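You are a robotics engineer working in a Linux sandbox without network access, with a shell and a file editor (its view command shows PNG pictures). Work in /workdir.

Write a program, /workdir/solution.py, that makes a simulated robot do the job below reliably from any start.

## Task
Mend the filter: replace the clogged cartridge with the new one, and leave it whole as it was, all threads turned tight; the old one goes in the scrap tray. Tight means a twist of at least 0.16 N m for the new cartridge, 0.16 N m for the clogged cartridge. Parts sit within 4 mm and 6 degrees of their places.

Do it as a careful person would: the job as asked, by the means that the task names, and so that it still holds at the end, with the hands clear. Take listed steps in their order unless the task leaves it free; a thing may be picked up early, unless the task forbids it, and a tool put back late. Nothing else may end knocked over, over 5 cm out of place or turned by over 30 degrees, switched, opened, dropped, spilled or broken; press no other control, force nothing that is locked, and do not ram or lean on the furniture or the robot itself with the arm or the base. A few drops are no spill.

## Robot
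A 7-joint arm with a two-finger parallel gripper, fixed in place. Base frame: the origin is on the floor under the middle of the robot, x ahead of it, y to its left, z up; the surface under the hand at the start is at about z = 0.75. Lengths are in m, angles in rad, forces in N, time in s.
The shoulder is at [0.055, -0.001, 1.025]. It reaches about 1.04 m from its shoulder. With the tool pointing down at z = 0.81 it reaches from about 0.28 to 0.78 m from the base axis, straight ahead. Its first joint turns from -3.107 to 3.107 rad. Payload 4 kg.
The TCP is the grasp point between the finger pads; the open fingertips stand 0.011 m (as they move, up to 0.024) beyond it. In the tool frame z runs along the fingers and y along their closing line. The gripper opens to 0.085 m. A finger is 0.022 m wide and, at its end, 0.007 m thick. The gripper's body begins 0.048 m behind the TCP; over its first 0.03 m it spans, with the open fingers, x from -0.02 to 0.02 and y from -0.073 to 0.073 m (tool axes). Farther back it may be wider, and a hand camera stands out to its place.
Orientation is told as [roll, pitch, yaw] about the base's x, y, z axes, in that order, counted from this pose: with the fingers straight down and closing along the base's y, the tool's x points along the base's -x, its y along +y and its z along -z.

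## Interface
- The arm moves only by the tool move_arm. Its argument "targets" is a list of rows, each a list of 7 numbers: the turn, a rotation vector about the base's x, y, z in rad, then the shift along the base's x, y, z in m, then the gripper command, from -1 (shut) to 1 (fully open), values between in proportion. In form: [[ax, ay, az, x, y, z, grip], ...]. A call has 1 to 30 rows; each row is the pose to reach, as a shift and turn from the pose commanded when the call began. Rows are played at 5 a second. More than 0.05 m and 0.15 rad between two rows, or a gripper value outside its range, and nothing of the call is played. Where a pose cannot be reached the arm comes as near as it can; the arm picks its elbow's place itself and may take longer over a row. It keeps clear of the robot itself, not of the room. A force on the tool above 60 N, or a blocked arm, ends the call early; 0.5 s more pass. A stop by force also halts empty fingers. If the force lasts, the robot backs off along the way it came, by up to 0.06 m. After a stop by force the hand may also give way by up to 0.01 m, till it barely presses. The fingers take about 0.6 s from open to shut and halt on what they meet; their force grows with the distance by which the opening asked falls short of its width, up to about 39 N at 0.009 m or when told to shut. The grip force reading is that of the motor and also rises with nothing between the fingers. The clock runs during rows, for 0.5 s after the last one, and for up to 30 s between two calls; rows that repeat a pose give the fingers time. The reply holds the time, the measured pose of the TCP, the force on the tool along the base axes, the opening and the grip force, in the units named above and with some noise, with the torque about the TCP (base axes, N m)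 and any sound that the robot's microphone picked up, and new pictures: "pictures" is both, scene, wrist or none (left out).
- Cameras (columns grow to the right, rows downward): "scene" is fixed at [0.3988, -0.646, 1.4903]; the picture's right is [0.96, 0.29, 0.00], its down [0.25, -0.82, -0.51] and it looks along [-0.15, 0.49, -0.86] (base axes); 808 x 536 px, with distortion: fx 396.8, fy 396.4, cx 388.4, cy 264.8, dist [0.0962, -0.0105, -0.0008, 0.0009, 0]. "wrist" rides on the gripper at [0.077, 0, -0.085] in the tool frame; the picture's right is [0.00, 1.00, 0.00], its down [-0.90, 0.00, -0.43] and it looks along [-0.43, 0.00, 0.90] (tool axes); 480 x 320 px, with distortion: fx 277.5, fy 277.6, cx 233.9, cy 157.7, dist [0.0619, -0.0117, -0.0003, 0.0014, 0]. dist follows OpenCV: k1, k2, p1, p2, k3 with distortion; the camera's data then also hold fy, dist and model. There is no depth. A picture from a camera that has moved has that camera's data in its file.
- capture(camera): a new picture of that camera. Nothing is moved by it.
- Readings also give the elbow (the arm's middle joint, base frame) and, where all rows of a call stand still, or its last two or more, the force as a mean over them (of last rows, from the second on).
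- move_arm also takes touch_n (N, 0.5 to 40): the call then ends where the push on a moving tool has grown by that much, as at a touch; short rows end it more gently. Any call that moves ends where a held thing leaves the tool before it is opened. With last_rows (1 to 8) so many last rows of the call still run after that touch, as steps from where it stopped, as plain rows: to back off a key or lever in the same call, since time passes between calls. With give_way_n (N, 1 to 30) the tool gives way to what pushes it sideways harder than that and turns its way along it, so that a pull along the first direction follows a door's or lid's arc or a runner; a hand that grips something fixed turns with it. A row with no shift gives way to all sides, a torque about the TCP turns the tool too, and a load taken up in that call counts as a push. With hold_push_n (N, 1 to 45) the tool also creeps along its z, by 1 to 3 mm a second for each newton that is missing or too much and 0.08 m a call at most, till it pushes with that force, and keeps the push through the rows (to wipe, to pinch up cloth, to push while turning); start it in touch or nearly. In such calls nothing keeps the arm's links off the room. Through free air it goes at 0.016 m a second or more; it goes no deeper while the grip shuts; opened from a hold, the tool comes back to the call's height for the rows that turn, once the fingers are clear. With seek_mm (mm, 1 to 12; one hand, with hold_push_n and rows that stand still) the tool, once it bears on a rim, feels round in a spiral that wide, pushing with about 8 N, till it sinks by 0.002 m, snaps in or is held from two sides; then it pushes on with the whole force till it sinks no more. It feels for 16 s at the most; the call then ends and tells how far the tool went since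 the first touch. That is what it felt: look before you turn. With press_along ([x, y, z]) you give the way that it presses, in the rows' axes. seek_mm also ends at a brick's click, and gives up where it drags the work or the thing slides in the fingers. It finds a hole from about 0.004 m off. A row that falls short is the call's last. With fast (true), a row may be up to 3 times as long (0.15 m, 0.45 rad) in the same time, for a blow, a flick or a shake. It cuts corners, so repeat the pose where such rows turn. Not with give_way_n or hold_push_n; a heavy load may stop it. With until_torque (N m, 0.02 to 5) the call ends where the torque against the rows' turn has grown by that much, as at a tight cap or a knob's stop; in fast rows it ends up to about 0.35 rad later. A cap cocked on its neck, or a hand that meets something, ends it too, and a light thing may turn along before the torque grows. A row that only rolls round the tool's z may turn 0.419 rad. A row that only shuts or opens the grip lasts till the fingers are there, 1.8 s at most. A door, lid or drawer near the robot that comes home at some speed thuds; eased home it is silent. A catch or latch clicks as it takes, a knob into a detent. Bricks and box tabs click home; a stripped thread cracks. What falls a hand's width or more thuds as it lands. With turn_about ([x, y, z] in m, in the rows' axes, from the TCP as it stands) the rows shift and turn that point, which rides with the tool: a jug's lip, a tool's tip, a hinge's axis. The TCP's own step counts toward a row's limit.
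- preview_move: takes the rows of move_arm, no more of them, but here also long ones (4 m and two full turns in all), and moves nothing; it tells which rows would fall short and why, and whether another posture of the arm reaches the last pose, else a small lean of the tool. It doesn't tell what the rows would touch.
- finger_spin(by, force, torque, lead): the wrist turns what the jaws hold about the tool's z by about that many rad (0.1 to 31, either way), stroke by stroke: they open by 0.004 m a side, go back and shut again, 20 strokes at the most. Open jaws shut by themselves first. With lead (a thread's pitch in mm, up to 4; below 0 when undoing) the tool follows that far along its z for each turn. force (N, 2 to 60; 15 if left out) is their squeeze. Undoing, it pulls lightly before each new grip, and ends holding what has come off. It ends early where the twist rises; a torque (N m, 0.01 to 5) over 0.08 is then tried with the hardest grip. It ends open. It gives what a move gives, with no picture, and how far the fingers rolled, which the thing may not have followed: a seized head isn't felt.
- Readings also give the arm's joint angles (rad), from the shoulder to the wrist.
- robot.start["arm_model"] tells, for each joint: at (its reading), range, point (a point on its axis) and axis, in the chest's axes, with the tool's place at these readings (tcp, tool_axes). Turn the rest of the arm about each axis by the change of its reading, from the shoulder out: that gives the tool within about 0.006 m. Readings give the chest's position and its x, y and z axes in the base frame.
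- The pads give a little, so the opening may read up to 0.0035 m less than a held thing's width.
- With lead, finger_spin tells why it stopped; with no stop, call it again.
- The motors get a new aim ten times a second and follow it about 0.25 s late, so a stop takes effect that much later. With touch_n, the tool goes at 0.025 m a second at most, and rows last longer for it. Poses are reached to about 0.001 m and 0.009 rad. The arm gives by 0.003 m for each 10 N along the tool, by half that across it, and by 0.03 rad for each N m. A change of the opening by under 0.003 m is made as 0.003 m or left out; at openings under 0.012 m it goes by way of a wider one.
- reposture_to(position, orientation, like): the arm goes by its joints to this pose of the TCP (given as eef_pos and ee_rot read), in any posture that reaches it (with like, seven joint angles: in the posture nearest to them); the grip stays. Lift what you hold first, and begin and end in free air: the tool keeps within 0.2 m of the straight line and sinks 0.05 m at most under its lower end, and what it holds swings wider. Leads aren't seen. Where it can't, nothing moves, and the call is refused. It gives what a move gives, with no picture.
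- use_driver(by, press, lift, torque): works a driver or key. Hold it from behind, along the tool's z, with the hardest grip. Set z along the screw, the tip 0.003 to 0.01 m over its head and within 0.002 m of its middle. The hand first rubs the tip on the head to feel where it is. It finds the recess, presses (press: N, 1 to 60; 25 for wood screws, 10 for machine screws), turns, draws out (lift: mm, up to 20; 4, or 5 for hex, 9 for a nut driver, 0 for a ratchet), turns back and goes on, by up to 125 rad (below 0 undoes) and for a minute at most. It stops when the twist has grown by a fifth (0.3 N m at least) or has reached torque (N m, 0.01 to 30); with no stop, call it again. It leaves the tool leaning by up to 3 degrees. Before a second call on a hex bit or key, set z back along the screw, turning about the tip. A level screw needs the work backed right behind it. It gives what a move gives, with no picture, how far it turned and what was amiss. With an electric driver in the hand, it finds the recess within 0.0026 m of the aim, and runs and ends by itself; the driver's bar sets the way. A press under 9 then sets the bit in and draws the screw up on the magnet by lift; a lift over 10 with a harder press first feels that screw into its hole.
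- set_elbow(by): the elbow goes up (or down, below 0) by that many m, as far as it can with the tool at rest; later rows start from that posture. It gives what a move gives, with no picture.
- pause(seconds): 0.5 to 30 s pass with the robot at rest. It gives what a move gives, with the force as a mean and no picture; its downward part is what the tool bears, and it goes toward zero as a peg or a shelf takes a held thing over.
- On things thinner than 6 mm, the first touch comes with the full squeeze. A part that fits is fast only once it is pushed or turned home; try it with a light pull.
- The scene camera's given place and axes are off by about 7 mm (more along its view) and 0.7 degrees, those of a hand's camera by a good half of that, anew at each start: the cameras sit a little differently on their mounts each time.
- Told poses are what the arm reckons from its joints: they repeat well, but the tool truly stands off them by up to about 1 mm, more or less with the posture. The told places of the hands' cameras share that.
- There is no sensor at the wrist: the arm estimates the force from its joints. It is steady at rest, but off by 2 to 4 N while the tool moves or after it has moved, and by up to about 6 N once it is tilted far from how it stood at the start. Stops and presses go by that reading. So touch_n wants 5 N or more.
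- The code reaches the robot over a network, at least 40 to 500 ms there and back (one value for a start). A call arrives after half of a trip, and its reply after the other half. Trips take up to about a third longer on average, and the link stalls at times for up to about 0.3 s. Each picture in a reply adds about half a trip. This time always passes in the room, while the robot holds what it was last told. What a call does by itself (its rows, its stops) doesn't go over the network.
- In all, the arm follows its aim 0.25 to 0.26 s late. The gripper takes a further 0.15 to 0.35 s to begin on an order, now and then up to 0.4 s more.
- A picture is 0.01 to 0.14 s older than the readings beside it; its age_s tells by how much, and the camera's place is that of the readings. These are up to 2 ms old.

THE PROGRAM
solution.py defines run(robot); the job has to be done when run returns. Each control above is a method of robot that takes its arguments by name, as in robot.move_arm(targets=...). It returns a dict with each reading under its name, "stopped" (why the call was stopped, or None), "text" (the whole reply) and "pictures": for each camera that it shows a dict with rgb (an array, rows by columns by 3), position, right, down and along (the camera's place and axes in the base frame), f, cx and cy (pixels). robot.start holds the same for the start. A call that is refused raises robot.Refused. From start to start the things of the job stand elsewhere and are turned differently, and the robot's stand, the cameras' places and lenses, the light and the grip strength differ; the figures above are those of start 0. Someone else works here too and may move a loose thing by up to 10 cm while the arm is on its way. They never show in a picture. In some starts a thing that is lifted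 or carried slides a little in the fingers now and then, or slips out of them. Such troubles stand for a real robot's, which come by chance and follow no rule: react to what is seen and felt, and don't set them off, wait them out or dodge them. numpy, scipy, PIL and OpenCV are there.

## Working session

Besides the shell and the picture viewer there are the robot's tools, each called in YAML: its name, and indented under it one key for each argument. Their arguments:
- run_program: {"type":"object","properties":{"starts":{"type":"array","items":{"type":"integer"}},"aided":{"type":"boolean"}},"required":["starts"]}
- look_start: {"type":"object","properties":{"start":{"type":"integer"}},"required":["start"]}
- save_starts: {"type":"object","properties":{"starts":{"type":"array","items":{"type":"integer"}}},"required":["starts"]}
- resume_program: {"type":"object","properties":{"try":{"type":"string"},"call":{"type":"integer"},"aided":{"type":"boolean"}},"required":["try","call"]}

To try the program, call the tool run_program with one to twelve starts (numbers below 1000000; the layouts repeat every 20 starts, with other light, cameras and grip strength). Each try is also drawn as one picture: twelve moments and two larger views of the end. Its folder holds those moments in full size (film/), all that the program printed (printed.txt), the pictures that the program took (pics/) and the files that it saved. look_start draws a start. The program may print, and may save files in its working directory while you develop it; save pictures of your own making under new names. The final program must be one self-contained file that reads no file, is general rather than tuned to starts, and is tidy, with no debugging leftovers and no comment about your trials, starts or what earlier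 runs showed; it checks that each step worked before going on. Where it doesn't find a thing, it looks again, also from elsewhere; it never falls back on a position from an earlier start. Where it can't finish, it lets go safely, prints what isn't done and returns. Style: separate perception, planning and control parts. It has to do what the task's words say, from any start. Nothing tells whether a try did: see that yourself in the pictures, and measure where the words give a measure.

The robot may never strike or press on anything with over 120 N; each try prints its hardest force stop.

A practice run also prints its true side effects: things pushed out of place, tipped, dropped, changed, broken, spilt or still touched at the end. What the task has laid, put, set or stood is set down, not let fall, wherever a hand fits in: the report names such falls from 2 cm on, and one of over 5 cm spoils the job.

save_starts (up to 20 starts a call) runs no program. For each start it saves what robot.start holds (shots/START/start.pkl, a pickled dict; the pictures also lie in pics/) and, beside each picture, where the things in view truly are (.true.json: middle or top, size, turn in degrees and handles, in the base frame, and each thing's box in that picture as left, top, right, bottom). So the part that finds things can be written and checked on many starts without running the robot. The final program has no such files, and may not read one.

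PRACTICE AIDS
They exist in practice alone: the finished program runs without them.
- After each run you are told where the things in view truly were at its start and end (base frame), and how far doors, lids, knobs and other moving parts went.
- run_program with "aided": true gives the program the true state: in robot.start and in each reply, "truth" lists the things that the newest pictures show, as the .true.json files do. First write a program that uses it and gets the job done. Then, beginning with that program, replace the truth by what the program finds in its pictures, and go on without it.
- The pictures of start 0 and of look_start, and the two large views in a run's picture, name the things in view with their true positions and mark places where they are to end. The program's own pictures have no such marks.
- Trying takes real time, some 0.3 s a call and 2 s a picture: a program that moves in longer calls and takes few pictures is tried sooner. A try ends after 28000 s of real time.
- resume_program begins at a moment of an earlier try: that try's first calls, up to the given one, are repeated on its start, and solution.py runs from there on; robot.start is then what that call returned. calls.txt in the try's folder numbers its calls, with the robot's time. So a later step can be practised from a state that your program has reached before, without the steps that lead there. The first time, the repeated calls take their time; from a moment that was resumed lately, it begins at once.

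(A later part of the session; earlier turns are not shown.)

```bash
cd /workdir && cat src/c_kin.py src/d_plan.py src/e_arm.py
```

```text
# =============================================================================
# Planning
# =============================================================================

TOP_GRIP = CARTRIDGE_LENGTH - 0.021     # TCP above the foot when held from above
KNOB_GRIP = LID_HEIGHT - 0.001
STAND_OFF = 0.05                        # straight run-in before a side grasp


def arm_posture(p, R):
    """Wrist, elbow and joint angles of the elbow-up posture, for one pose or many."""
    z = R[..., 2]
    wrist = p - HAND_LENGTH * z
    span = np.linalg.norm(wrist - SHOULDER, axis=-1)
    d = np.clip(span, 0.15, UPPER_ARM + FOREARM - 1e-4)
    line = unit(wrist - SHOULDER)
    side = unit(np.cross(UP, line))
    rise = np.arccos((UPPER_ARM ** 2 + d ** 2 - FOREARM ** 2) / (2 * UPPER_ARM * d))[..., None]
    upper = np.cos(rise) * line + np.sin(rise) * np.cross(line, side)
    elbow = SHOULDER + UPPER_ARM * upper
    fore = unit(wrist - elbow)
    hinge = unit(np.cross(fore, z))

    def angle(a, b, about):
        return np.arctan2((np.cross(a, b) * about).sum(-1), (a * b).sum(-1))

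    joints = np.stack([azimuth(wrist), angle(UP, upper, side), np.zeros_like(d),
                       angle(upper, fore, side), -angle(side, hinge, fore),
                       angle(fore, z, hinge), -angle(np.cross(z, hinge), R[..., 0], z)], -1)
    return span, wrist, elbow, joints


def strain(p, R, free_roll=False):
    """0 for an easy pose, rising to 1 where the arm is at one of its limits."""
    span, _, _, q = arm_posture(p, R)
    ramps = [(span - 0.67) / (MAX_REACH - 0.67), (0.36 - span) / 0.08,
             (np.abs(q[..., 4]) - 1.6) / 0.8, (0.6 - q[..., 5]) / 0.3,
             (q[..., 5] - 1.7) / 0.25, (np.abs(q[..., 6]) - 2.2) / 0.55]
    return np.maximum(np.max(ramps[:-1] if free_roll else ramps, axis=0), 0.0)


def within_reach(pose, margin=0.008):
    """The pose, drawn in towards the robot if the wrist would be too far out."""
    offset = pose.wrist - SHOULDER
    allowed = np.sqrt(max((MAX_REACH - margin) ** 2 - offset[2] ** 2, 0.04))
    excess = np.hypot(*offset[:2]) - allowed
    return pose.shifted(-max(excess, 0.0) * bearing(azimuth(pose.wrist)))


def camera_pose(eye, heading, lean):
    """Tool pose that puts the hand camera at the given point."""
    R = tool_axes(heading, lean)
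    return Pose(eye - R @ CAMERA_AT, R)


def looking_at(target, distance, heading, lean=0.0):
    R = tool_axes(heading, lean)
    return camera_pose(target - distance * R @ CAMERA_AXIS, heading, lean)


def route(a, b, roll=None):
    """Poses from a to b.

    Given the last joint's reading at a, the hand turns the way that keeps that joint off
    its stop; else it turns the short way.
    """
    (swing_a, heading_a), (swing_b, heading_b) = swing_and_heading(a.R), swing_and_heading(b.R)
    expected = 0.0
    if roll is not None:
        expected = arm_posture(b.p, b.R)[3][6] - roll + wrap(azimuth(b.wrist) - azimuth(a.wrist))
    change = expected + wrap(heading_b - heading_a - expected)
    count = int(max(np.linalg.norm(b.p - a.p) / 0.03, abs(change) / 0.12,
                    np.linalg.norm(swing_b - swing_a) / 0.12)) + 1
    poses = []
    for t in np.arange(1, count) / count:
        R = turn(swing_a + t * (swing_b - swing_a)) @ tool_axes(heading_a + t * change)
        poses.append(within_reach(Pose(a.p + t * (b.p - a.p), R), margin=0.0))
    return poses + [b]


def prism_gap(across, above):
    """Signed distance to a solid, from the distances to its side and to its end."""
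    return (np.hypot(np.maximum(across, 0), np.maximum(above, 0))
            + np.minimum(np.maximum(across, above), 0))


def cartridge_gap(cartridge, points):
    local = cartridge.inverse().place(points)
    radial, along = np.hypot(local[..., 0], local[..., 1]), local[..., 2]
    body = prism_gap(radial - BODY_RADIUS + 0.012,
                     np.maximum(along - CARTRIDGE_LENGTH + 0.012, 0.012 - along)) - 0.012
    return np.minimum(body, prism_gap(radial - CAP_RADIUS, np.maximum(along - CAP_LENGTH, -along)))


def table_margin(table, points):
    """How far inside the table's edge the points lie."""
    inward = unit(np.roll(table, -1, 0) - table) @ np.array([[0.0, 1.0], [-1.0, 0.0]])
    inward *= np.sign(((table.mean(0) - table) * inward).sum(1))[:, None]
    return (np.asarray(points)[..., :2] @ inward.T - (table * inward).sum(1)).min(-1)


@dataclass
class Layout:
    """Where things are; None for what is in the hand, in the pot or not known."""
    table: np.ndarray = None
    pot: Pose = None
    lid: Pose = None
    tray: Pose = None
    leaflet: Pose = None
    new: Pose = None
    old: Pose = None

    @property
    def closed(self):
        return self.lid is not None and self.lid.p[2] > TABLE_Z + POT_HEIGHT / 2

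    def gap(self, points):
        """Distance from the points to the nearest thing on the table."""
        z, gaps = points[..., 2], [np.ones(points.shape[:-1])]
        if self.pot:
            gaps.append(prism_gap(apart(points, self.pot.p) - POT_RADIUS, z - RIM_Z))
        if self.lid:
            off, high = apart(points, self.lid.p), z - self.lid.p[2]
            gaps += [prism_gap(off - POT_RADIUS, high - LID_DOME),
                     prism_gap(off - KNOB_WIDTH / 2, high - LID_HEIGHT)]
        if self.tray:
            local = self.tray.inverse().place(points)
            gaps.append(prism_gap(prism_gap(*np.moveaxis(np.abs(local[..., :2]) - TRAY_HALF, -1, 0)),
                                  local[..., 2] - TRAY_HEIGHT))
        if self.leaflet:
            x, y, high = np.moveaxis(self.leaflet.inverse().place(points), -1, 0)
            face = (high * LEAFLET_LEAN - y * LEAFLET_HEIGHT) / np.hypot(LEAFLET_LEAN, LEAFLET_HEIGHT)
            gaps.append(prism_gap(np.abs(x) - LEAFLET_HALF,
                                  np.max([face, -y, y - LEAFLET_DEPTH, high - LEAFLET_HEIGHT], 0)))
        gaps += [cartridge_gap(c, points) for c in (self.new, self.old) if c]
        return np.min(gaps, axis=0)

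    def floor_gap(self, places):
        return self.gap(at_height(places, TABLE_Z + 0.002))


def hand_balls(opening):
    """The hand as balls (x, y, z, radius) in the tool frame; the fingertips come first."""
    tip, half = fingertip_depth(opening), opening / 2
    balls = [(x, s * (half + y), tip, 0.0) for s in (-1, 1) for x in (-0.011, 0.011)
             for y in (0.0, 0.007)]
    for s in (-1, 1):
        balls += [(x, s * (half + 0.005), tip - 0.02, 0.005) for x in (-0.006, 0.006)]
        balls += [(0, s * (half + 0.014), tip - 0.042, 0.014),
                  (0, s * (half + 0.011), tip - 0.065, 0.021), (0, s * 0.04, -0.08, 0.026),
                  (0.058, s * 0.026, -0.155, 0.024)]
    balls += [(x, 0, -0.06, 0.012) for x in (-0.01, 0.01)]
    balls += [(0, 0, z, 0.044) for z in np.arange(-0.11, -0.3, -0.04)]
    balls += [(0.079, 0, -0.097, 0.023), (-0.044, 0, -0.097, 0.023), (-0.044, 0, -0.115, 0.023)]
    return np.array(balls, float)


FINGERTIPS = 8


def cartridge_balls(held):
    centres = held.place(np.outer([0.018, 0.04, 0.06, 0.085], UP))
    return np.column_stack([centres, [0.032, 0.027, 0.027, 0.027]])


def lid_balls(held):
    centres = held.place(np.vstack([ring(r, 0.012, 24) for r in (0.04, POT_RADIUS - 0.01)]))
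    return np.column_stack([centres, np.full(len(centres), 0.012)])


def placed(p, R, balls):
    return p[..., None, :] + balls[:, :3] @ np.swapaxes(R, -1, -2)


def room(layout, p, R, balls):
    """Least gap between the arm, at one pose or many, and the things and the table."""
    _, wrist, elbow, _ = arm_posture(p, R)
    along = np.array([0.0, 0.25, 0.5])[:, None]
    centres = np.concatenate([placed(p, R, balls), wrist[..., None, :] * (1 - along)
                              + elbow[..., None, :] * along], -2)
    radii = np.append(balls[:, 3], [0.06] * len(along))
    over_table = centres[..., FINGERTIPS + 4:, 2] - TABLE_Z - radii[FINGERTIPS + 4:]
    return np.minimum((layout.gap(centres) - radii).min(-1), over_table.min(-1) + 0.012)


def pose_cost(layout, p, R, balls):
    """0 for a pose with room to spare and an easy posture; inf for one that will not do."""
    effort = strain(p, R)
    cost = np.full(effort.shape, np.inf)
    able = effort < 1.0
    space = room(layout, p[able], R[able], balls)
    cost[able] = np.where(space > -0.004, effort[able] ** 2 + 3 * ramp(space, 0.03, 0.005) ** 2
                          + 30 * ramp(space, 0.005, -0.004), np.inf)
    return cost


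def stacked(poses):
    return np.array([pose.p for pose in poses]), np.array([pose.R for pose in poses])


def plan_transit(layout, a, b, balls, roll):
    """The lowest way up, across and down from a to b that keeps clear, or None."""
    best, best_cost = None, np.inf
    for straighten in (False, True):
        for rise in (0.0, 0.03, 0.06, 0.1, 0.14, 0.18, 0.23):
            z = max(a.p[2], b.p[2], min(a.p[2], b.p[2]) + rise)
            stops = [within_reach(Pose(at_height(end.p, z), end.R), 0.0) for end in (a, b)]
            if straighten:
                stops[1:1] = [within_reach(Pose(stop.p, tool_axes(swing_and_heading(stop.R)[1])))
                              for stop in stops]
            stops, path = [a, *stops, b], []
            for leg, (start, end) in enumerate(zip(stops, stops[1:]), 1):
                if np.linalg.norm(end.p - start.p) + np.abs(end.R - start.R).max() > 1e-4:
                    path += route(start, end, roll if 2 * leg == len(stops) else None)
            p, R = stacked([a, *path, b])
            space, effort = room(layout, p, R, balls), strain(p, R, free_roll=True)
            to_ends = [np.linalg.norm(p - end.p, axis=1)
                       + 0.1 * np.abs(R - end.R).max((1, 2)) for end in (a, b)]
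            wanted = np.min([np.full(len(p), 0.025), space[0] - 0.003 + 0.15 * to_ends[0],
                             space[-1] - 0.003 + 0.15 * to_ends[1]], axis=0)
            rolls = np.abs(np.unwrap(np.append(roll, arm_posture(p, R)[3][:, 6])))[1:]
            strained = (effort.max() > max(1.15, effort[0] + 0.1)
                        or rolls.max() > max(2.9, rolls[0] + 0.2))
            cost = max((wanted - space).max(), 0.0) + 0.004 * strained
            if cost == 0.0:
                return path or [b]
            if cost < best_cost and space.min() > min(space[0], space[-1], 0.008) - 0.003:
                best, best_cost = path or [b], cost
    return best


def plan_heading(layout, points, balls, roll=0.0):
    """A heading for the tool, pointing down, that serves at all of the points.

    Of the good ones, it is that which brings the last joint nearest to the given roll.
    """
    offsets = np.linspace(-2.1, 2.1, 15)
    headings = azimuth(np.mean(points, axis=0)) + np.pi + offsets
    cost = 0.05 * np.abs(offsets - roll)
    for point in points:
        poses = [within_reach(Pose(point, tool_axes(heading))) for heading in headings]
        cost += np.minimum(pose_cost(layout, *stacked(poses), balls), 100.0)
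    return headings[cost.argmin()]


def free_places(layout, margin, space, step=0.02):
    places = grid(layout.pot.p, 0.5, step)
    places = places[(table_margin(layout.table, places) > margin)
                    & (np.abs(apart(places, SHOULDER) - 0.49) < 0.2)]
    return places[layout.floor_gap(places) > space]


def plan_lid_place(layout):
    """A place on the table for the lid, or None."""
    layout = replace(layout, lid=None)
    places = free_places(layout, 0.045, POT_RADIUS + 0.008, step=0.01)
    if not len(places):
        return None
    cost = (2 * ramp(table_margin(layout.table, places), 0.11, 0.045) ** 2
            + 2 * ramp(layout.floor_gap(places) - POT_RADIUS, 0.04, 0.008) ** 2
            + 2 * ramp(apart(places, SHOULDER), 0.6, 0.69) + ramp(apart(places, SHOULDER), 0.36, 0.29)
            + apart(places, layout.pot.p))
    return upright(places[cost.argmin()])


@dataclass
class Grasp:
    tool: Pose
    opening: float
    held: Pose                          # the cartridge in the tool frame
    cost: float = 0.0


def side_grasps(cartridge, pitches, rolls=(0.0,), skews=(0.0,), stations=(0.05, 0.062, 0.075)):
    """Grasps across a lying cartridge.

    The fingers are pitched towards its cap, rolled about its axis, and skewed about the
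    vertical; on shutting they turn it by the skew.
    """
    yaw = np.arctan2(-cartridge.R[1, 2], -cartridge.R[0, 2])
    grasps = []
    for pitch, roll, skew, flip in np.stack(np.meshgrid(pitches, rolls, skews, (0, 1)), -1).reshape(-1, 4):
        frame = turn(UP * (yaw + skew)) @ turn([roll, 0.0, 0.0])
        R = frame @ turn([0.0, -pitch, 0.0]) @ tool_axes(np.pi * flip)
        opening = min(0.052 / np.cos(skew) + 0.04 * abs(np.tan(skew))
                      + (0.012 if abs(roll) > 0.2 else 0.02), MAX_OPENING)
        tips = np.vstack([hand_balls(w)[:FINGERTIPS, :3] for w in (opening, 2 * BODY_RADIUS)]) @ R.T
        back = max((TABLE_Z + 0.003 - middle_of(cartridge)[2] - tips[:, 2].min()) / np.cos(roll), 0.002)
        bite = -(tips[FINGERTIPS:] @ frame[:, 2]).min() - back
        if bite < 0.005:
            continue
        for station in stations:
            point = cartridge.advanced(station).p
            tool = Pose(point + back * frame[:, 2], R)
            turned = turn(UP * skew) @ cartridge.R
            held = tool.inverse().compose(Pose(point - station * turned[:, 2], turned))
            cost = (3 * ramp(bite, 0.016, 0.005) ** 2 + abs(roll) + 5 * abs(skew)
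                    + 8 * abs(station - 0.066))
            if (cartridge_gap(held, hand_balls(0.06)[:, :3]) - hand_balls(0.06)[:, 3]).min() > 0.002:
                grasps.append(Grasp(tool, opening, held, float(cost)))
    return grasps


def rate_grasps(layout, grasps):
    """The grasps that can be made, with the cost of their poses added."""
    rated = []
    for opening in {grasp.opening for grasp in grasps}:
        group = [grasp for grasp in grasps if grasp.opening == opening]
        p, R = stacked([grasp.tool for grasp in group])
        costs = np.max([pose_cost(layout, p - back * R[..., 2], R, hand_balls(opening))
                        for back in (0.0, STAND_OFF)], axis=0)
        rated += [replace(g, cost=g.cost + c) for g, c in zip(group, costs) if np.isfinite(c)]
    return rated


def spread_over(places, tool, z):
    """The tool's pose, given for a thing at the origin, for every place and many yaws."""
    spins = turn(np.outer(np.radians(np.arange(0, 360, 15)), UP))
    p = at_height(places, z)[:, None] + spins @ tool.p
    return p.reshape(-1, 3), np.tile(spins @ tool.R, (len(places), 1, 1))


def best_poses(p, R, cost):
    return [Pose(p[i], R[i]) for i in np.argsort(cost)[:30] if np.isfinite(cost[i])]


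def plan_stand(layout, held, near):
    """Tool poses, the best first, that stand a held cartridge on the table."""
    places = free_places(layout, 0.05, CAP_RADIUS + 0.025)
    lid_place = plan_lid_place(layout) if layout.closed else None
    if not len(places):
        return []
    extra = (ramp(table_margin(layout.table, places), 0.13, 0.05) ** 2 + apart(places, near)
             + 2 * ramp(layout.floor_gap(places), 0.085, 0.05) ** 2
             + 3 * ramp(apart(places, SHOULDER), 0.62, 0.69) + ramp(apart(places, SHOULDER), 0.4, 0.3))
    if lid_place:
        extra += 5 * ramp(apart(places, lid_place.p), POT_RADIUS + 0.085, POT_RADIUS + 0.05)
    p, R = spread_over(places, held.inverse(), TABLE_Z)
    cost = pose_cost(layout, p, R, hand_balls(0.072)) + np.repeat(extra, len(p) // len(places))
    return best_poses(p, R, cost)


def plan_lay(layout, held, near):
    """Tool poses, the best first, that lay a held cartridge where it can be grasped well."""
    places = free_places(layout, 0.07, CAP_RADIUS + 0.015)
    if not len(places):
        return []
    model = lying([0.0, 0.0], np.pi).shifted(-UP * TABLE_Z)
    sides = [Pose(model.p, model.R @ turn(UP * a)).compose(held.inverse())
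             for a in np.radians(np.arange(0, 360, 2))]
    p, R = spread_over(places, min(sides, key=lambda tool: abs(tool.R[2, 1]) + tool.R[2, 2]), TABLE_Z)
    cost = pose_cost(layout, p, R, hand_balls(0.072))
    regrasps = side_grasps(model.shifted(UP * TABLE_Z), np.radians([35, 45]), stations=(0.075,))
    cost += np.min([pose_cost(layout, *spread_over(places, g.tool, 0.0), hand_balls(g.opening))
                    for g in regrasps], axis=0)
    ends = [spread_over(places, Pose(model.advanced(s).p * [1, 1, 0], np.eye(3)), TABLE_Z)[0]
            for s in (0.0, CARTRIDGE_LENGTH)]
    cost += np.repeat(apart(places, near), len(p) // len(places))
    for end in ends:
        cost += (10 * ramp(layout.floor_gap(end), 0.06, 0.03) ** 2
                 + 2 * ramp(table_margin(layout.table, end), 0.12, 0.04) ** 2)
    return best_poses(p, R, cost)


def standing_tilt(held):
    """The tool's tilt from straight down when the held cartridge stands upright."""
    return np.arccos(np.clip(-held.R[2, 2], -1, 1))


MAX_STANDING_TILT = np.radians(72)


def plan_pick(layout, cartridge, failed):
    """Grasps of a lying cartridge, the best first.

    Those that let it be stood up are preferred, those like the failed tool poses avoided.
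    """
    grasps = rate_grasps(layout, side_grasps(cartridge, np.radians(np.arange(-50, 56, 7.5)),
                                             np.radians([-28, -22, -15, -8, 0, 8, 15, 22, 28]),
                                             np.radians([-26, -14, 0, 14, 26])))
    for grasp in grasps:
        tilt = standing_tilt(grasp.held)
        grasp.cost += (2.5 + 0.5 * abs(tilt - np.pi / 2) if tilt > MAX_STANDING_TILT
                       else 1.5 * ramp(tilt, np.radians(48), MAX_STANDING_TILT) ** 2)
        grasp.cost += 3 * sum(np.linalg.norm(turn_between(tool.R, grasp.tool.R)) < 0.25
                              and apart(tool.p, grasp.tool.p) < 0.03 for tool in failed)
    return sorted(grasps, key=lambda grasp: grasp.cost)



def top_grasp(layout, cartridge):
    point = cartridge.p + UP * TOP_GRIP
    tool = Pose(point, tool_axes(plan_heading(layout, [point], hand_balls(MAX_OPENING), roll=0.9)))
    return Grasp(tool, MAX_OPENING, tool.inverse().compose(cartridge))


# =============================================================================
# Control
# =============================================================================

class Trouble(Exception):
    """A step did not go as planned."""


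def in_steps(start, poses, step):
    """The way through the poses, in steps short enough for one row each."""
    rows = []
    for pose in poses:
        shift, spin = pose.p - start.p, turn_between(start.R, pose.R)
        count = int(max(np.linalg.norm(shift) / step, np.linalg.norm(spin) / 0.135)) + 1
        rows += [start.moved(np.append(shift, spin) * (i + 1) / count) for i in range(count)]
        start = pose
    return rows


class Arm:
    """The robot's controls in terms of poses and openings."""

    def __init__(self, robot):
        self.robot, self.reading = robot, robot.start
        self.asked = MAX_OPENING

    @property
    def pose(self):
        R = Rotation.from_euler("xyz", self.reading["ee_rot"]).as_matrix() @ TOOL_DOWN
        return Pose(np.array(self.reading["eef_pos"], float), R)

    @property
    def width(self):
        return self.reading["grip_width"]

    @property
    def roll(self):
        return self.reading["joint angles"][6]

    def is_at(self, pose, near=0.003):
        here = self.pose
        return (np.linalg.norm(here.p - pose.p) < near
                and np.linalg.norm(turn_between(here.R, pose.R)) < 10 * near)

    def holds(self, width):
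        return self.asked == 0.0 and width - 0.005 < self.width < width + 0.007

    def rows(self, poses):
        start, grip = self.pose, 2 * self.asked / MAX_OPENING - 1
        return np.array([[*turn_between(start.R, pose.R), *(pose.p - start.p), grip]
                         for pose in poses]).tolist()

    def play(self, poses, **options):
        self.reading = self.robot.move_arm(targets=self.rows(poses), **options)
        return self.reading["stopped"] or ("out of reach" if "out of reach" in self.reading["text"] else None)

    def follow(self, poses, step=0.035, **options):
        """Runs through the poses; gives the reason if the arm stopped on the way."""
        while poses:
            rows = in_steps(self.pose, poses, step)
            turns = [np.linalg.norm(turn_between(self.pose.R, row.R)) for row in rows[:28]]
            count = next((i for i, angle in enumerate(turns) if angle > 2.8), len(turns))
            stop = self.play(rows[:count] + [rows[count - 1]] * 2, **options)
            if stop:
                return stop
            poses = rows[count:]
        return None

    def move(self, poses, step=0.035):
        stop = self.follow(poses, step)
        if not stop and not self.is_at(poses[-1]):
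            stop = self.follow(poses[-1:], 0.01)
        if stop or not self.is_at(poses[-1], 0.006):
            raise Trouble(f"the arm did not get where it was sent ({stop or 'out of reach'})")

    def feel_towards(self, goal, expected=0.0, touch=6.0):
        """Moves straight at the goal until it touches; gives the distance left.

        A touch that comes sooner than expected is felt for again, to rule out a false one.
        """
        left = np.linalg.norm(goal.p - self.pose.p)
        for _ in range(4):
            stop = self.follow([goal], 0.004, touch_n=touch)
            before, left = left, np.linalg.norm(goal.p - self.pose.p)
            if not stop or left < expected + 0.003 or before - left < 0.002:
                break
        return left

    def set_opening(self, opening):
        self.asked = opening
        self.play([self.pose] * 3)

    def reposture(self, pose):
        self.reading = self.robot.reposture_to(
            position=pose.p.tolist(),
            orientation=Rotation.from_matrix(pose.R @ TOOL_DOWN).as_euler("xyz").tolist(),
            like=arm_posture(pose.p, pose.R)[3].tolist())

    def raise_elbow(self):
        """Brings the elbow back up if it has swung out while the hand turned."""
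        if abs(self.reading["joint angles"][2]) > 0.4:
            before = self.reading["joint angles"]
            self.reading = self.robot.set_elbow(by=0.3)
            note('elbow', before, self.reading["joint angles"], self.reading["stopped"])

    def spin(self, **options):
        """Turns what the fingers hold; gives the reason if that ended early."""
        self.reading = self.robot.finger_spin(**options)
        self.asked = 0.0 if self.width < 2 * BODY_RADIUS + 0.003 else min(self.width, MAX_OPENING)
        return self.reading["stopped"]

    def weight(self):
        """The downward force on the tool at rest."""
        self.play([self.pose] * 4)
        return -self.reading.get("mean force", self.reading["force"])[2]

    def picture(self):
        return self.robot.capture(camera="wrist")["pictures"]["wrist"]
```

```bash
cd /workdir && cat src/f_job.py; cat dev/suffix.py
```

```text
OVERVIEWS = ((0.0, 0.40, 0.05), (0.38, 0.52, -0.05), (0.0, 0.55, -0.3), (-0.45, 0.55, -0.15))
WIDTHS = {"lid": KNOB_WIDTH, "new": 2 * BODY_RADIUS, "old": 2 * BODY_RADIUS}
MATERIALS = {"new": NEW, "old": OLD}
TIGHTENING = 0.23


def overview(direction, aside=0.0, radius=0.40, lean=0.05):
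    eye = at_height(SHOULDER + radius * bearing(direction + aside), 1.33)
    return within_reach(camera_pose(eye, direction + aside + np.pi, lean - CAMERA_SLANT))


def need(found, complaint):
    if found is None:
        raise Trouble(complaint)
    return found


@dataclass
class Load:
    """What the fingers hold: its name in the layout and its pose in the tool frame."""
    name: str
    held: Pose

    @property
    def shape(self):
        if self.name == "lid":
            return LID_SHAPE
        cap, body = cartridge_shape(MATERIALS[self.name])
        return [body] if standing_tilt(self.held) < 0.4 else [cap, body]

    @property
    def balls(self):
        return lid_balls(self.held) if self.name == "lid" else cartridge_balls(self.held)


class Handler:
    """Looking, moving, taking and setting down, with what is known of the table."""

    def __init__(self, robot):
        self.arm, self.scene = Arm(robot), robot.start["pictures"]["scene"]
        self.optics, self.layout = Optics(np.zeros(6)), Layout()
        self.load = None

    def balls(self):
        return np.vstack([hand_balls(self.arm.width)] + ([self.load.balls] if self.load else []))

    def way_to(self, goal):
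        return plan_transit(self.layout, self.arm.pose, goal, self.balls(), self.arm.roll)

    def travel(self, goal):
        self.arm.raise_elbow()
        self.arm.move(need(self.way_to(goal), "there is no clear way for the arm"))

    def hover(self, point, heading):
        self.travel(within_reach(Pose(point, tool_axes(heading))))

    def rise(self, by):
        self.arm.move([within_reach(self.arm.pose.shifted(UP * by), 0.0)], 0.015)

    def look(self, past_load=True):
        view = View(self.arm.picture(), self.optics, self.arm.pose, self.arm.width)
        if self.load and past_load:
            pose = self.arm.pose.compose(self.load.held)
            view.hide(pose.place(np.vstack([ring(0.031, z) for z in (-0.005, CARTRIDGE_LENGTH)])))
        return view

    def look_around(self):
        views = []
        for stance in OVERVIEWS:
            self.travel(overview(azimuth(self.layout.pot.p), *stance))
            views.append(self.look())
        return views

    def check_load(self):
        """Looks how the load sits in the fingers."""
        if not self.arm.holds(WIDTHS[self.load.name]):
            raise Trouble(f"the {self.load.name} has left the fingers")
        held = find_held(self.look(past_load=False), self.load.shape, self.load.held)
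        self.load.held = held or self.load.held

    def take(self, name, tool, held):
        arm = self.arm
        arm.move([tool.advanced(-0.04)], 0.015)
        left = arm.feel_towards(tool, touch=8.0)
        note('take', left)
        if left > 0.004:
            raise Trouble("something is in the way of the fingers")
        arm.set_opening(0.0)
        if not arm.holds(WIDTHS[name]):
            raise Trouble("the fingers did not close on the part")
        self.load = Load(name, held)
        setattr(self.layout, name, None)

    def take_from_above(self, name, part, grip):
        tool = Pose(part.p + UP * grip, tool_axes(swing_and_heading(self.arm.pose.R)[1]))
        self.take(name, tool, tool.inverse().compose(part))

    def lower_onto(self, z):
        """Lowers the load until it bears; gives how far above height z its lowest point then is."""
        arm = self.arm
        left = arm.feel_towards(arm.pose.shifted(-UP * (self.lowest() - z + 0.012)), 0.012)
        note('down', left - 0.012)
        if left < 0.002 or not arm.holds(WIDTHS[self.load.name]):
            raise Trouble("the load found nothing to bear on")
        return left - 0.012

    def lowest(self):
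        pose = self.arm.pose.compose(self.load.held)
        return min(pose.place(corners)[:, 2].min() for _, corners in (
            [(None, ring(0.08, 0.0))] if self.load.name == "lid" else cartridge_shape(NEW)))

    def release(self, floor=TABLE_Z):
        arm = self.arm
        setattr(self.layout, self.load.name, settled(arm.pose.compose(self.load.held), floor))
        self.load = None
        arm.set_opening(0.072)
        arm.move([within_reach(arm.pose.advanced(-0.06), 0.0)], 0.015)

    def set_down(self, goals, floor=TABLE_Z):
        """Sets the load down at the first of the tool poses to which there is a way."""
        arm, planned = self.arm, self.load.held
        ways = (self.way_to(goal.shifted(UP * 0.03)) for goal in goals)
        arm.move(need(next((way for way in ways if way), None), "there is no place to set it down"))
        self.check_load()
        if np.linalg.norm(turn_between(planned.R, self.load.held.R)) > 0.06:
            arm.move([arm.pose.compose(planned).compose(self.load.held.inverse())], 0.01)
        if self.lower_onto(floor) > 0.008:
            self.rise(0.02)
            raise Trouble("something lies where the load was to go")
        self.release(floor)

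    def put_aside(self):
        """Sets the load on a free part of the table, upright if that can be done."""
        held, here = self.load.held, self.arm.pose
        if self.load.name == "lid":
            place = need(plan_lid_place(self.layout), "there is no room for the lid")
            R = tool_axes(swing_and_heading(here.R)[1])
            self.set_down([Pose(place.p - R @ held.p, R)])
        else:
            goals = []
            if standing_tilt(held) < MAX_STANDING_TILT + 0.05:
                goals = plan_stand(self.layout, held, here.p)
            self.set_down(goals or plan_lay(self.layout, held, here.p))

    def recover(self):
        """Frees the hand, letting nothing fall, and lifts it clear."""
        arm = self.arm
        if self.load and not arm.holds(WIDTHS[self.load.name]):
            self.load = None
        if not self.load:
            arm.set_opening(max(0.072, arm.asked))
            arm.follow([within_reach(arm.pose.advanced(-0.05), 0.0)], 0.015)
        if self.layout.pot and apart(arm.pose.p, self.layout.pot.p) < POT_RADIUS:
            self.rise(max(RIM_Z + 0.12 - arm.pose.p[2], 0.0))
        if self.load:
            self.put_aside()
        else:
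            self.rise(max(RIM_Z + 0.08 - arm.pose.p[2], 0.0))


class Job(Handler):
    """The steps of the repair; each looks how things stand, so it can be tried again."""

    def __init__(self, robot):
        super().__init__(robot)
        self.failed_grasps = []
        self.lid_heading = None

    def find_filter(self):
        guess, _ = guess_disc([View(self.scene, Optics(np.zeros(6)))], LID_ON_Z + LID_EDGE,
                              self.arm.pose.p, 0.7)
        sweep = azimuth(self.arm.pose.p) + np.array([0.0, 0.7, -0.7, 1.4, -1.4])
        for direction in ([azimuth(guess.p)] if guess else []) + list(sweep):
            self.arm.reposture(overview(direction))
            self.arm.move([overview(direction)])
            lid = find_round([self.look()], LID_ON_SHAPE, LID_ON_Z,
                             SHOULDER + 0.53 * bearing(direction), 0.4, least=0.4)
            if lid:
                return lid
        raise Trouble("the filter is nowhere to be seen")

    def survey(self):
        arm, lid = self.arm, self.find_filter()
        direction = azimuth(lid.p)
        poses = [overview(direction, *stance) for stance in OVERVIEWS]
        poses += [within_reach(looking_at(lid.p + UP * LID_DOME, 0.21, direction + np.pi + side))
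                  for side in (1.6, -1.6)]
        shots = []
        for pose in poses:
            arm.move(route(arm.pose, pose, arm.roll))
            shots.append((arm.picture(), self.optics, arm.pose, arm.width))
        lid, support = calibrate([View(*shot) for shot in shots], lid)
        note('calib', support, self.optics.mount, lid=lid)
        if support < 0.7:
            raise Trouble("the views of the lid do not agree")
        views, pot = [View(*shot) for shot in shots[:len(OVERVIEWS)]], upright(lid.p)
        leaflet = find_leaflet(views, pot)
        things = [np.vstack([lid.place(LID_SHAPE[0][1]), pot.place(ring(0.08, 0.0))])]
        things += [leaflet.place(LEAFLET_SHAPE[0][1])] if leaflet else []
        self.layout = Layout(find_table(views, pot, things), pot, lid, leaflet=leaflet)
        self.spot_tray(views)
        self.spot_cartridge("new", views)

    def spot_tray(self, views):
        layout = replace(self.layout, tray=None, new=None, old=None)
        places = grid(layout.pot.p, 0.5, 0.012)
        places = places[(table_margin(layout.table, places) > 0.02) & (layout.floor_gap(places) > 0.04)]
        tray = find_tray(views, places)
        self.layout.tray = tray or self.layout.tray
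        return tray

    def spot_cartridge(self, name, views):
        layout = self.layout
        other = layout.old if name == "new" else layout.new

        def allowed(point):
            return (table_margin(layout.table, point) > -0.05 and apart(point, layout.pot.p) > 0.08
                    and (other is None or cartridge_gap(other, point) > 0.012))

        found = find_cartridge(views, MATERIALS[name], allowed, getattr(layout, name))
        setattr(layout, name, found or getattr(layout, name))
        return found

    def search(self, name):
        """Looks over the whole table for a cartridge."""
        views = self.look_around()
        self.spot_tray(views)
        return need(self.spot_cartridge(name, views), f"the {name} cartridge is not to be seen")

    def pick_up(self, name):
        """Takes a cartridge from the table, across if it lies and from above if it stands."""
        arm, layout = self.arm, self.layout
        for _ in range(5):
            planned = getattr(layout, name) or self.search(name)
            around = replace(layout, **{name: None})
            if stands(planned):
                grasp = top_grasp(around, planned)
            else:
                grasp = need(next(iter(plan_pick(around, planned, self.failed_grasps)), None),
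                             f"there is no way to grasp the {name} cartridge")
                note('grasp', grasp.cost, np.degrees(standing_tilt(grasp.held)), grasp.opening)
            self.failed_grasps.append(grasp.tool)
            arm.set_opening(grasp.opening)
            self.travel(within_reach(grasp.tool.advanced(-0.075), 0.0))
            seen = self.spot_cartridge(name, [self.look()])
            if seen and stands(seen) == stands(planned):
                tool = seen.compose(planned.inverse()).compose(grasp.tool)
                if (np.linalg.norm(tool.p - grasp.tool.p) < 0.006
                        and np.linalg.norm(turn_between(tool.R, grasp.tool.R)) < 0.07):
                    self.take(name, tool, grasp.held)
                    self.failed_grasps.pop()
                    self.rise(0.015)
                    return
            self.failed_grasps.pop()
            if not seen:
                self.search(name)
        raise Trouble(f"the {name} cartridge is never where it was seen")

    def stand_up(self, name="new"):
        for _ in range(4):
            if stands(getattr(self.layout, name) or self.search(name)):
                return
            self.pick_up(name)
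            self.check_load()
            self.put_aside()
        raise Trouble(f"the {name} cartridge could not be stood up")

    def take_upright(self, name):
        for _ in range(3):
            self.stand_up(name)
            self.pick_up(name)
            if standing_tilt(self.load.held) < 0.1:
                return
            self.put_aside()
        raise Trouble(f"the {name} cartridge does not stay upright")

    def spot_lid(self, views, near, within):
        layout = self.layout
        lid = None
        if apart(near, layout.pot.p) < within and looks_covered(views[0], layout.pot):
            lid = find_round(views, LID_ON_SHAPE, LID_ON_Z, layout.pot.p, 0.13)
        elif not layout.closed:
            for view in views:
                view.hide(layout.pot.place(np.vstack([POT_SHAPE[0][1], ring(0.08, 0.0)])))
            lid = find_round(views, LID_SHAPE, TABLE_Z, near, within)
        if lid:
            layout.lid = Pose(lid.p, layout.lid.R if layout.lid else lid.R)
        return lid

    def take_lid(self, heading):
        layout = self.layout
        self.arm.set_opening(MAX_OPENING)
        for _ in range(4):
            expected = layout.lid
            if expected:
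                self.hover(expected.p + UP * (KNOB_GRIP + 0.09), heading)
            if not (expected and self.spot_lid([self.look()], expected.p, 0.13)):
                layout.lid = None
                need(self.spot_lid(self.look_around(), layout.pot.p, 0.5), "the lid is not to be seen")
            elif apart(layout.lid.p, expected.p) < 0.01:
                self.take_from_above("lid", layout.lid, KNOB_GRIP)
                self.rise(0.025)
                return
        raise Trouble("the lid is never where it was seen")

    def open_filter(self):
        layout = self.layout
        if layout.lid is None:
            need(self.spot_lid(self.look_around(), layout.pot.p, 0.5), "the lid is not to be seen")
        if layout.closed:
            place = need(plan_lid_place(layout), "there is no room for the lid")
            self.lid_heading = plan_heading(replace(layout, lid=None),
                                            [layout.lid.p + UP * KNOB_GRIP, place.p + UP * KNOB_GRIP],
                                            hand_balls(MAX_OPENING))
            self.take_lid(self.lid_heading)
            self.put_aside()

    def look_into_pot(self, roll=0.0):
        layout = self.layout
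        for _ in range(3):
            expected = layout.pot
            self.hover(at_height(expected.p, RIM_Z + 0.115), azimuth(expected.p) + np.pi + roll)
            view = self.look()
            layout.pot = need(find_round([view], POT_SHAPE, TABLE_Z, expected.p, 0.13), "the pot is not to be seen")
            if apart(layout.pot.p, expected.p) < 0.01:
                return view
        raise Trouble("the pot is never where it was seen")

    def on_stud(self, view, material):
        pot = self.layout.pot
        found = find_cartridge([view], material, lambda point: apart(point, pot.p) < 0.006,
                               upright(pot.p, SEAT_Z), SEAT_Z)
        return found if found and stands(found) else None

    def unscrew(self, old):
        arm = self.arm
        self.take_from_above("old", old, TOP_GRIP)
        load, self.load = self.load, None
        for _ in range(6):
            stop = arm.spin(by=-31, force=30, lead=-1000 * THREAD_PITCH)
            note('spin', arm.reading['fingers rolled'], stop, arm.pose.p)
            if stop and arm.holds(WIDTHS["old"]):
                self.load = load
                self.rise(RIM_Z + 0.025 + TOP_GRIP - arm.pose.p[2])
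                return
        raise Trouble("the clogged cartridge does not come off")

    def remove_old(self):
        arm, layout = self.arm, self.layout
        arm.set_opening(MAX_OPENING)
        view = self.look_into_pot()
        old = self.on_stud(view, OLD)
        if old:
            self.unscrew(old)
        else:
            need(find_stud([view], layout.pot.p, 0.02), "something lies in the pot")
            if self.in_tray(self.search("old")):
                return
            self.take_upright("old")
        for _ in range(4):
            expected = layout.tray or need(self.spot_tray(self.look_around()), "the tray is not to be seen")
            point = expected.p + UP * (TRAY_FLOOR + TOP_GRIP)
            heading = plan_heading(replace(layout, tray=None), [point], hand_balls(0.072))
            self.hover(point + UP * 0.09, heading)
            if not self.spot_tray([self.look()]):
                layout.tray = None
            elif apart(layout.tray.p, expected.p) < 0.015:
                break
        else:
            raise Trouble("the tray is never where it was seen")
        self.check_load()
        goal = Pose(at_height(layout.tray.p, point[2]), tool_axes(heading))
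        arm.move([goal.shifted(UP * 0.05)], 0.015)
        if self.lower_onto(TABLE_Z + TRAY_FLOOR) > 0.012:
            raise Trouble("something lies in the tray")
        self.release(TABLE_Z + TRAY_FLOOR)
        self.rise(0.03)
        if not self.in_tray(self.spot_cartridge("old", [self.look()])):
            raise Trouble("the clogged cartridge is not seen in the tray")

    def in_tray(self, cartridge):
        return cartridge and np.all(
            np.abs(self.layout.tray.inverse().place(middle_of(cartridge))[:2]) < TRAY_HALF - 0.02)

    def start_thread(self):
        """Lowers the held cartridge over the stud and turns it until it holds."""
        arm, layout = self.arm, self.layout
        heading = azimuth(layout.pot.p) + np.pi + 1.8
        above = at_height(layout.pot.p, RIM_Z + 0.025 + TOP_GRIP)
        self.hover(above - 0.03 * bearing(heading), heading)
        self.check_load()
        layout.pot = need(find_stud([self.look()], layout.pot.p, 0.12), "the stud is not to be seen")
        held, R = self.load.held, tool_axes(heading)
        foot = Pose(at_height(layout.pot.p, SEAT_Z + THREAD_LENGTH), R @ held.R)
        if standing_tilt(held) > 0.05:
            foot = Pose(foot.p, turn(swing_and_heading(foot.R @ TOOL_DOWN)[0] * -1) @ foot.R)
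        goal = foot.compose(held.inverse())
        arm.move([within_reach(Pose(at_height(goal.p, above[2]), goal.R), 0.0), goal.shifted(UP * 0.07),
                  goal.shifted(UP * 0.025)], 0.015)
        arm.feel_towards(goal.shifted(-UP * 0.008), 0.014)
        note('stud touch', arm.pose.p - goal.p)
        arm.play([arm.pose] * 6, hold_push_n=6)
        note('pushed', arm.pose.p - goal.p)
        if arm.pose.p[2] - goal.p[2] > 0.003:
            stop = arm.play([arm.pose] * 3, hold_push_n=8, seek_mm=7)
            note('seek', arm.pose.p - goal.p, stop)
        axis = arm.pose.compose(held)
        turns = [Pose(axis.p, turn(-UP * angle) @ axis.R).compose(held.inverse())
                 for angle in np.arange(0.3, 3.7, 0.3)]
        for half in (turns[:6], turns[6:]):
            sunk = arm.pose.p[2] - half[0].p[2]
            stop = arm.follow([pose.shifted(UP * sunk) for pose in half], hold_push_n=6)
            note('turned', arm.pose.p - goal.p, stop)
        z0 = arm.pose
        w0 = arm.weight()
        arm.follow([z0.shifted(UP * 0.004)], 0.001)
        w1 = arm.weight()
        note('pull', w0, w1, arm.pose.p - z0.p)
        arm.follow([z0], 0.001)
        if arm.pose.p[2] - goal.p[2] > 0.004:
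            raise Trouble("the new cartridge does not take on its thread")
        self.load = None

    def fit_new(self):
        arm, layout = self.arm, self.layout
        arm.set_opening(MAX_OPENING)
        view = self.look_into_pot()
        new = self.on_stud(view, NEW)
        if new:
            self.take_from_above("new", new, TOP_GRIP)
            self.load = None
        else:
            need(find_stud([view], layout.pot.p, 0.02), "something lies in the pot")
            self.take_upright("new")
            self.start_thread()
        for _ in range(5):
            stop = arm.spin(by=20, force=30, lead=1000 * THREAD_PITCH, torque=TIGHTENING)
            note('spin', arm.reading['fingers rolled'], stop, arm.pose.p)
            if stop:
                break
        if not (stop and "twist" in stop):
            raise Trouble("the new cartridge does not turn tight")
        arm.set_opening(0.072)
        self.rise(0.12)
        need(self.on_stud(self.look_into_pot(), NEW), "the new cartridge does not stand on its stud")

    def close_filter(self):
        arm, layout = self.arm, self.layout
        self.take_lid(self.lid_heading)
        R = tool_axes(self.lid_heading)
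        self.travel(Pose(at_height(layout.pot.p, LID_ON_Z + 0.03) - R @ self.load.held.p, R))
        self.check_load()
        arm.move([Pose(at_height(layout.pot.p, LID_ON_Z + 0.025) - R @ self.load.held.p, R)], 0.01)
        if self.lower_onto(LID_ON_Z) > 0.005:
            raise Trouble("the lid does not sink into the pot")
        self.release(LID_ON_Z)
        self.rise(0.03)
        lid = need(self.spot_lid([self.look()], layout.pot.p, 0.13), "the lid is not seen on the pot")
        note('final', lid.p - layout.pot.p)
        if apart(lid.p, layout.pot.p) > 0.003:
            raise Trouble("the lid does not sit in the middle")


def attempt(job, step, errors, tries=4):
    """Runs a step, freeing the hand and trying again after trouble; gives the last trouble."""
    for _ in range(tries):
        try:
            step()
            return None
        except errors as trouble:
            reason = trouble
            note('TROUBLE', trouble); print('TROUBLE', CALLS[0], trouble)
        try:
            job.recover()
        except errors as trouble:
            reason = trouble
            note('TROUBLE2', trouble); print('TROUBLE2', CALLS[0], trouble)
            if job.load:
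                break
    return reason


def run(robot):
    job = Job(robot)
    steps = [("find the parts", job.survey),
             ("stand the new cartridge up", job.stand_up),
             ("take the lid off", job.open_filter),
             ("put the clogged cartridge in the scrap tray", job.remove_old),
             ("screw the new cartridge on tight", job.fit_new),
             ("put the lid back", job.close_filter)]
    for index, (_, step) in enumerate(steps):
        trouble = attempt(job, step, (Trouble, robot.Refused), 2)
        if trouble:
            print(f"Not done: {'; '.join(name for name, _ in steps[index:])} ({trouble}).")
            return
    print("Done.")


# ---- development logging
import pickle, sys, time
LOG = []; TRUTH = {}; CALLS = [0]
def _tag():
    f, names = sys._getframe(2), []
    while f:
        if f.f_code.co_name not in ('run', '_run', 'play', 'follow', '<module>', 'picture', 'call') and f.f_globals is globals(): names.append(f.f_code.co_name)
        f = f.f_back
    return '/'.join(names[::-1])
def _fmt(v):
    if isinstance(v, np.ndarray): return str(np.round(v * 1e3, 1).tolist()).replace(' ', '')
    if isinstance(v, (float, np.floating)): return '%.3g' % v
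    if isinstance(v, tuple): return ' '.join(map(_fmt, v))
    return str(v)
NOTES = []
def note(tag, *a, **k):
    s = [_fmt(v) for v in a]
    for key, pose in k.items():
        name = {'cart': 'new cartridge', 'before': 'new cartridge', 'lid': 'clay filter lid', 'pot': 'clay filter pot', 'tray': 'scrap tray', 'old': 'clogged cartridge'}[key]
        t = TRUTH.get(name)
        if pose is not None and t and 'centre' in t:
            p = middle_of(pose) if 'cartridge' in name else pose.p
            s.append(key + '_err' + _fmt((p - t['centre'])[:3 if 'cartridge' in name else 2]))
            if 'cartridge' in name: s.append('tilt %.0f/%.0f' % (np.degrees(np.arccos(pose.R[2, 2])), t['tilt']))
    NOTES.append('%d %s %s' % (CALLS[0], tag, ' '.join(s)))
class Logged:
    def __init__(self, robot):
        self._r, self.start, self.Refused = robot, robot.start, robot.Refused
        self._keep('start', 'start', {}, robot.start)
    def _keep(self, tag, name, kw, r):
        for t in r.get('truth') or []: TRUTH[t['name']] = t
        r = dict(r)
        r['pictures'] = {c: dict(p, rgb=cv2.imencode('.png', np.asarray(p['rgb']), [cv2.IMWRITE_PNG_COMPRESSION, 1])[1]) for c, p in (r.get('pictures') or {}).items()}
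        LOG.append((tag, name, kw, r))
    def __getattr__(self, name):
        def call(**kw):
            r = getattr(self._r, name)(**kw); CALLS[0] += 1
            self._keep(_tag(), name, kw, r)
            return r
        return call
_run = run
def run(robot):
    try:
        _run(Logged(robot))
    except Exception:
        import traceback; print(traceback.format_exc()[-900:])
    finally:
        pickle.dump(LOG, open('log2.pkl', 'wb'))
        open('notes.txt', 'w').write('\n'.join(NOTES) + '\n')
```

```bash
cd /workdir && for f in pt lg sh tr x1; do echo "== $f"; cat dev/$f.py; done; ls runs; ls runs/020*; nproc
```

```text
== pt
import sys,time; sys.path.insert(0,'/workdir/dev')
from data import *
exec(open('/workdir/src/a_head.py').read()+open('/workdir/src/b_perc.py').read()+open('/workdir/src/c_kin.py').read()+open('/workdir/src/d_plan.py').read())
def tool(r): return Pose(np.array(r['eef_pos']),Rotation.from_euler('xyz',r['ee_rot']).as_matrix()@TOOL_DOWN)
def mkview(r,op): return View(r['pictures']['wrist'],op,tool(r),r['grip_width'])
def draw(view,items,scale=1):
    im=cv2.resize((view.rgb[:,:,::-1]*(0.5+0.5*view.clear[...,None])*255).astype('u1'),None,fx=scale,fy=scale,interpolation=cv2.INTER_CUBIC)
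    for shape,pose in items:
        for m,c in shape:
            if m is None: continue
            for q in view.project(outline(view,pose.place(c))[0]):
                if np.abs(q).max()<3000: cv2.circle(im,tuple(np.round((q+0.5)*scale-0.5).astype(int).tolist()),0,(0,255,0),-1)
    return im
def tile(ims,cols,out='/workdir/dev/a.png'):
    ims=list(ims)
    while len(ims)%cols: ims.append(ims[0]*0)
    cv2.imwrite(out,np.vstack([np.hstack(ims[i:i+cols]) for i in range(0,len(ims),cols)]))
np.set_printoptions(precision=1,suppress=True,linewidth=200)
def load2(d):
    L=pickle.load(open(d+'/log2.pkl','rb')); T={}; out=[]; last=None
    for tag,name,kw,r in L:
        for t in r.get('truth') or []:
            if 'centre' in t: T[t['name']]=t
        if 'eef_pos' in r: last=r
        r=dict(r)
        for k in ('eef_pos','ee_rot','grip_width'): r[k]=last[k]
        r['pictures']={c:dict(p,rgb=cv2.imdecode(p['rgb'],1)) for c,p in r['pictures'].items()}
        out.append((tag,r,dict(T)))
    return out
def calib(L):
    op=Optics(np.zeros(6)); S=[(r,T) for tag,r,T in L if tag.endswith('survey') and r['pictures']]
    calibrate([mkview(r,op) for r,T in S],upright(S[-1][1]['clay filter lid']['centre'],0.882))
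    return op
def crop(view,items,centre,scale=4,w=480,h=480):
    im=draw(view,items,scale); q=(view.project(np.asarray(centre,float))*scale).astype(int)
    im=cv2.copyMakeBorder(im,1000,1000,1000,1000,0); return im[q[1]+1000-h//2:q[1]+1000+h//2,q[0]+1000-w//2:q[0]+1000+w//2]
== lg
import pickle,sys,numpy as np
L=pickle.load(open(sys.argv[1]+'/log2.pkl','rb'))
a=int(sys.argv[2]) if len(sys.argv)>2 else 0; b=int(sys.argv[3]) if len(sys.argv)>3 else 10**6
names=sys.argv[4:]
for i,(tag,name,kw,r) in list(enumerate(L))[a:b]:
    keys=['time','eef_pos','ee_rot','force','torque','grip_width','grip_force','stopped']
    skip={'joint angles','elbow','chest position','chest axes','text','truth','pictures','wrist','scene','taken','arm_model','mean force',"joints allow a turn about the tool's z of"}
    print(i,'/'.join(tag.split('/')[-3:]),name if name!='move_arm' else len(kw['targets']),' '.join(f'{k}={str(v)[:70]}' for k,v in r.items() if k not in skip and v is not None and not k.startswith('stopped in')).replace(', ',',').replace('eef_pos','p').replace('ee_rot','r').replace('grip_','g').replace('force','f').replace('torque','t'))
    for t in r.get('truth',[]) or []:
        if any(n in t['name'] for n in names) and 'centre' in t: print('        ',t['name'],t['centre'],t['yaw'],t['tilt'],t['foot_top_z'])
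== sh
import pickle,sys,numpy as np,cv2
# sh.py RUN cols scale first last : wrist pictures of calls in the range
L=pickle.load(open(sys.argv[1]+'/log2.pkl','rb')); cols=int(sys.argv[2]); sc=float(sys.argv[3])
a=int(sys.argv[4]) if len(sys.argv)>4 else 0; b=int(sys.argv[5]) if len(sys.argv)>5 else 10**6
ims=[]
for i,(tag,name,kw,r) in list(enumerate(L))[a:b]:
    if 'wrist' in r['pictures']:
        im=cv2.resize(cv2.imdecode(r['pictures']['wrist']['rgb'],1)[:,:,::-1],None,fx=sc,fy=sc,interpolation=cv2.INTER_CUBIC if sc>1 else cv2.INTER_AREA)
        cv2.putText(im,'%d %s'%(i,'/'.join(tag.split('/')[-3:-1])),(4,14),0,0.45,(0,255,0),1); ims.append(im)
while len(ims)%cols: ims.append(ims[0]*0)
cv2.imwrite('/workdir/dev/a.png',np.vstack([np.hstack(ims[i:i+cols]) for i in range(0,len(ims),cols)]))
== tr
import pickle,sys,numpy as np
# tr.py RUN name... : calls at which the named things changed
L=pickle.load(open(sys.argv[1]+'/log2.pkl','rb')); last={}
for i,(tag,name,kw,r) in enumerate(L):
    for t in r.get('truth') or []:
        if 'centre' in t and any(n in t['name'] for n in sys.argv[2:]):
            v=np.array([*t['centre'],t['yaw']/1000,t['tilt']/1000])
            if t['name'] not in last or np.abs(v-last[t['name']]).max()>0.0015:
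                last[t['name']]=v; print(i,tag.split('/')[0],tag.split('/')[-1],t['name'][-13:],t['centre'],t['yaw'],t['tilt'],r.get('force'),r.get('fingers rolled',''))
== x1

def run(robot):
    arm=Arm(robot); arm.asked=0.073
    def st():
        r=arm.reading
        T={t['name']:t for t in robot.capture(camera='wrist')['truth']}; a,b=T['clay filter pot'],T['clogged cartridge']
        return 'pot %s %.0f rel %.0f z %s tilt %d f %s tcp %s r %s'%(a['centre'][:2],a['yaw'],(b['yaw']-a['yaw']+180)%360-180,b['foot_top_z'][0],b['tilt'],r['force'],r['eef_pos'],r['ee_rot'][:2])
    print(st())
    for k in range(9):
        s=arm.spin(by=-1.0,force=30,lead=-2); print(k,arm.reading['fingers rolled'],st(),(s or '')[:30])
        if s and 'come off' in s: break
        arm.set_opening(0.0); p=arm.pose
        s=arm.follow([p.shifted(UP*0.008)],0.002,touch_n=7); print('    pull',bool(s),'%.4f'%(arm.pose.p[2]-p.p[2]),st())
        if not s: break
        arm.follow([p],0.002)
002_start1
003_start0
004_start0
005_start0
006_start0
006_start1
006_start11
006_start14
007_start20
007_start21
007_start22
007_start23
007_start24
007_start25
007_start26
007_start27
007_start28
007_start29
007_start30
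007_start31
008_start2
008_start32
008_start33
008_start34
008_start35
008_start36
008_start37
008_start38
008_start39
008_start7
008_start8
008_start9
009_start8
010_start8
011_start8
012_start8
013_start8
014_start8
015_start8
016_start8
017_start2
017_start20
018_start2
018_start21
019_start21
020_start21
calls.txt
film
film.png
log2.pkl
notes.txt
pics
printed.txt
solution.py
2
```

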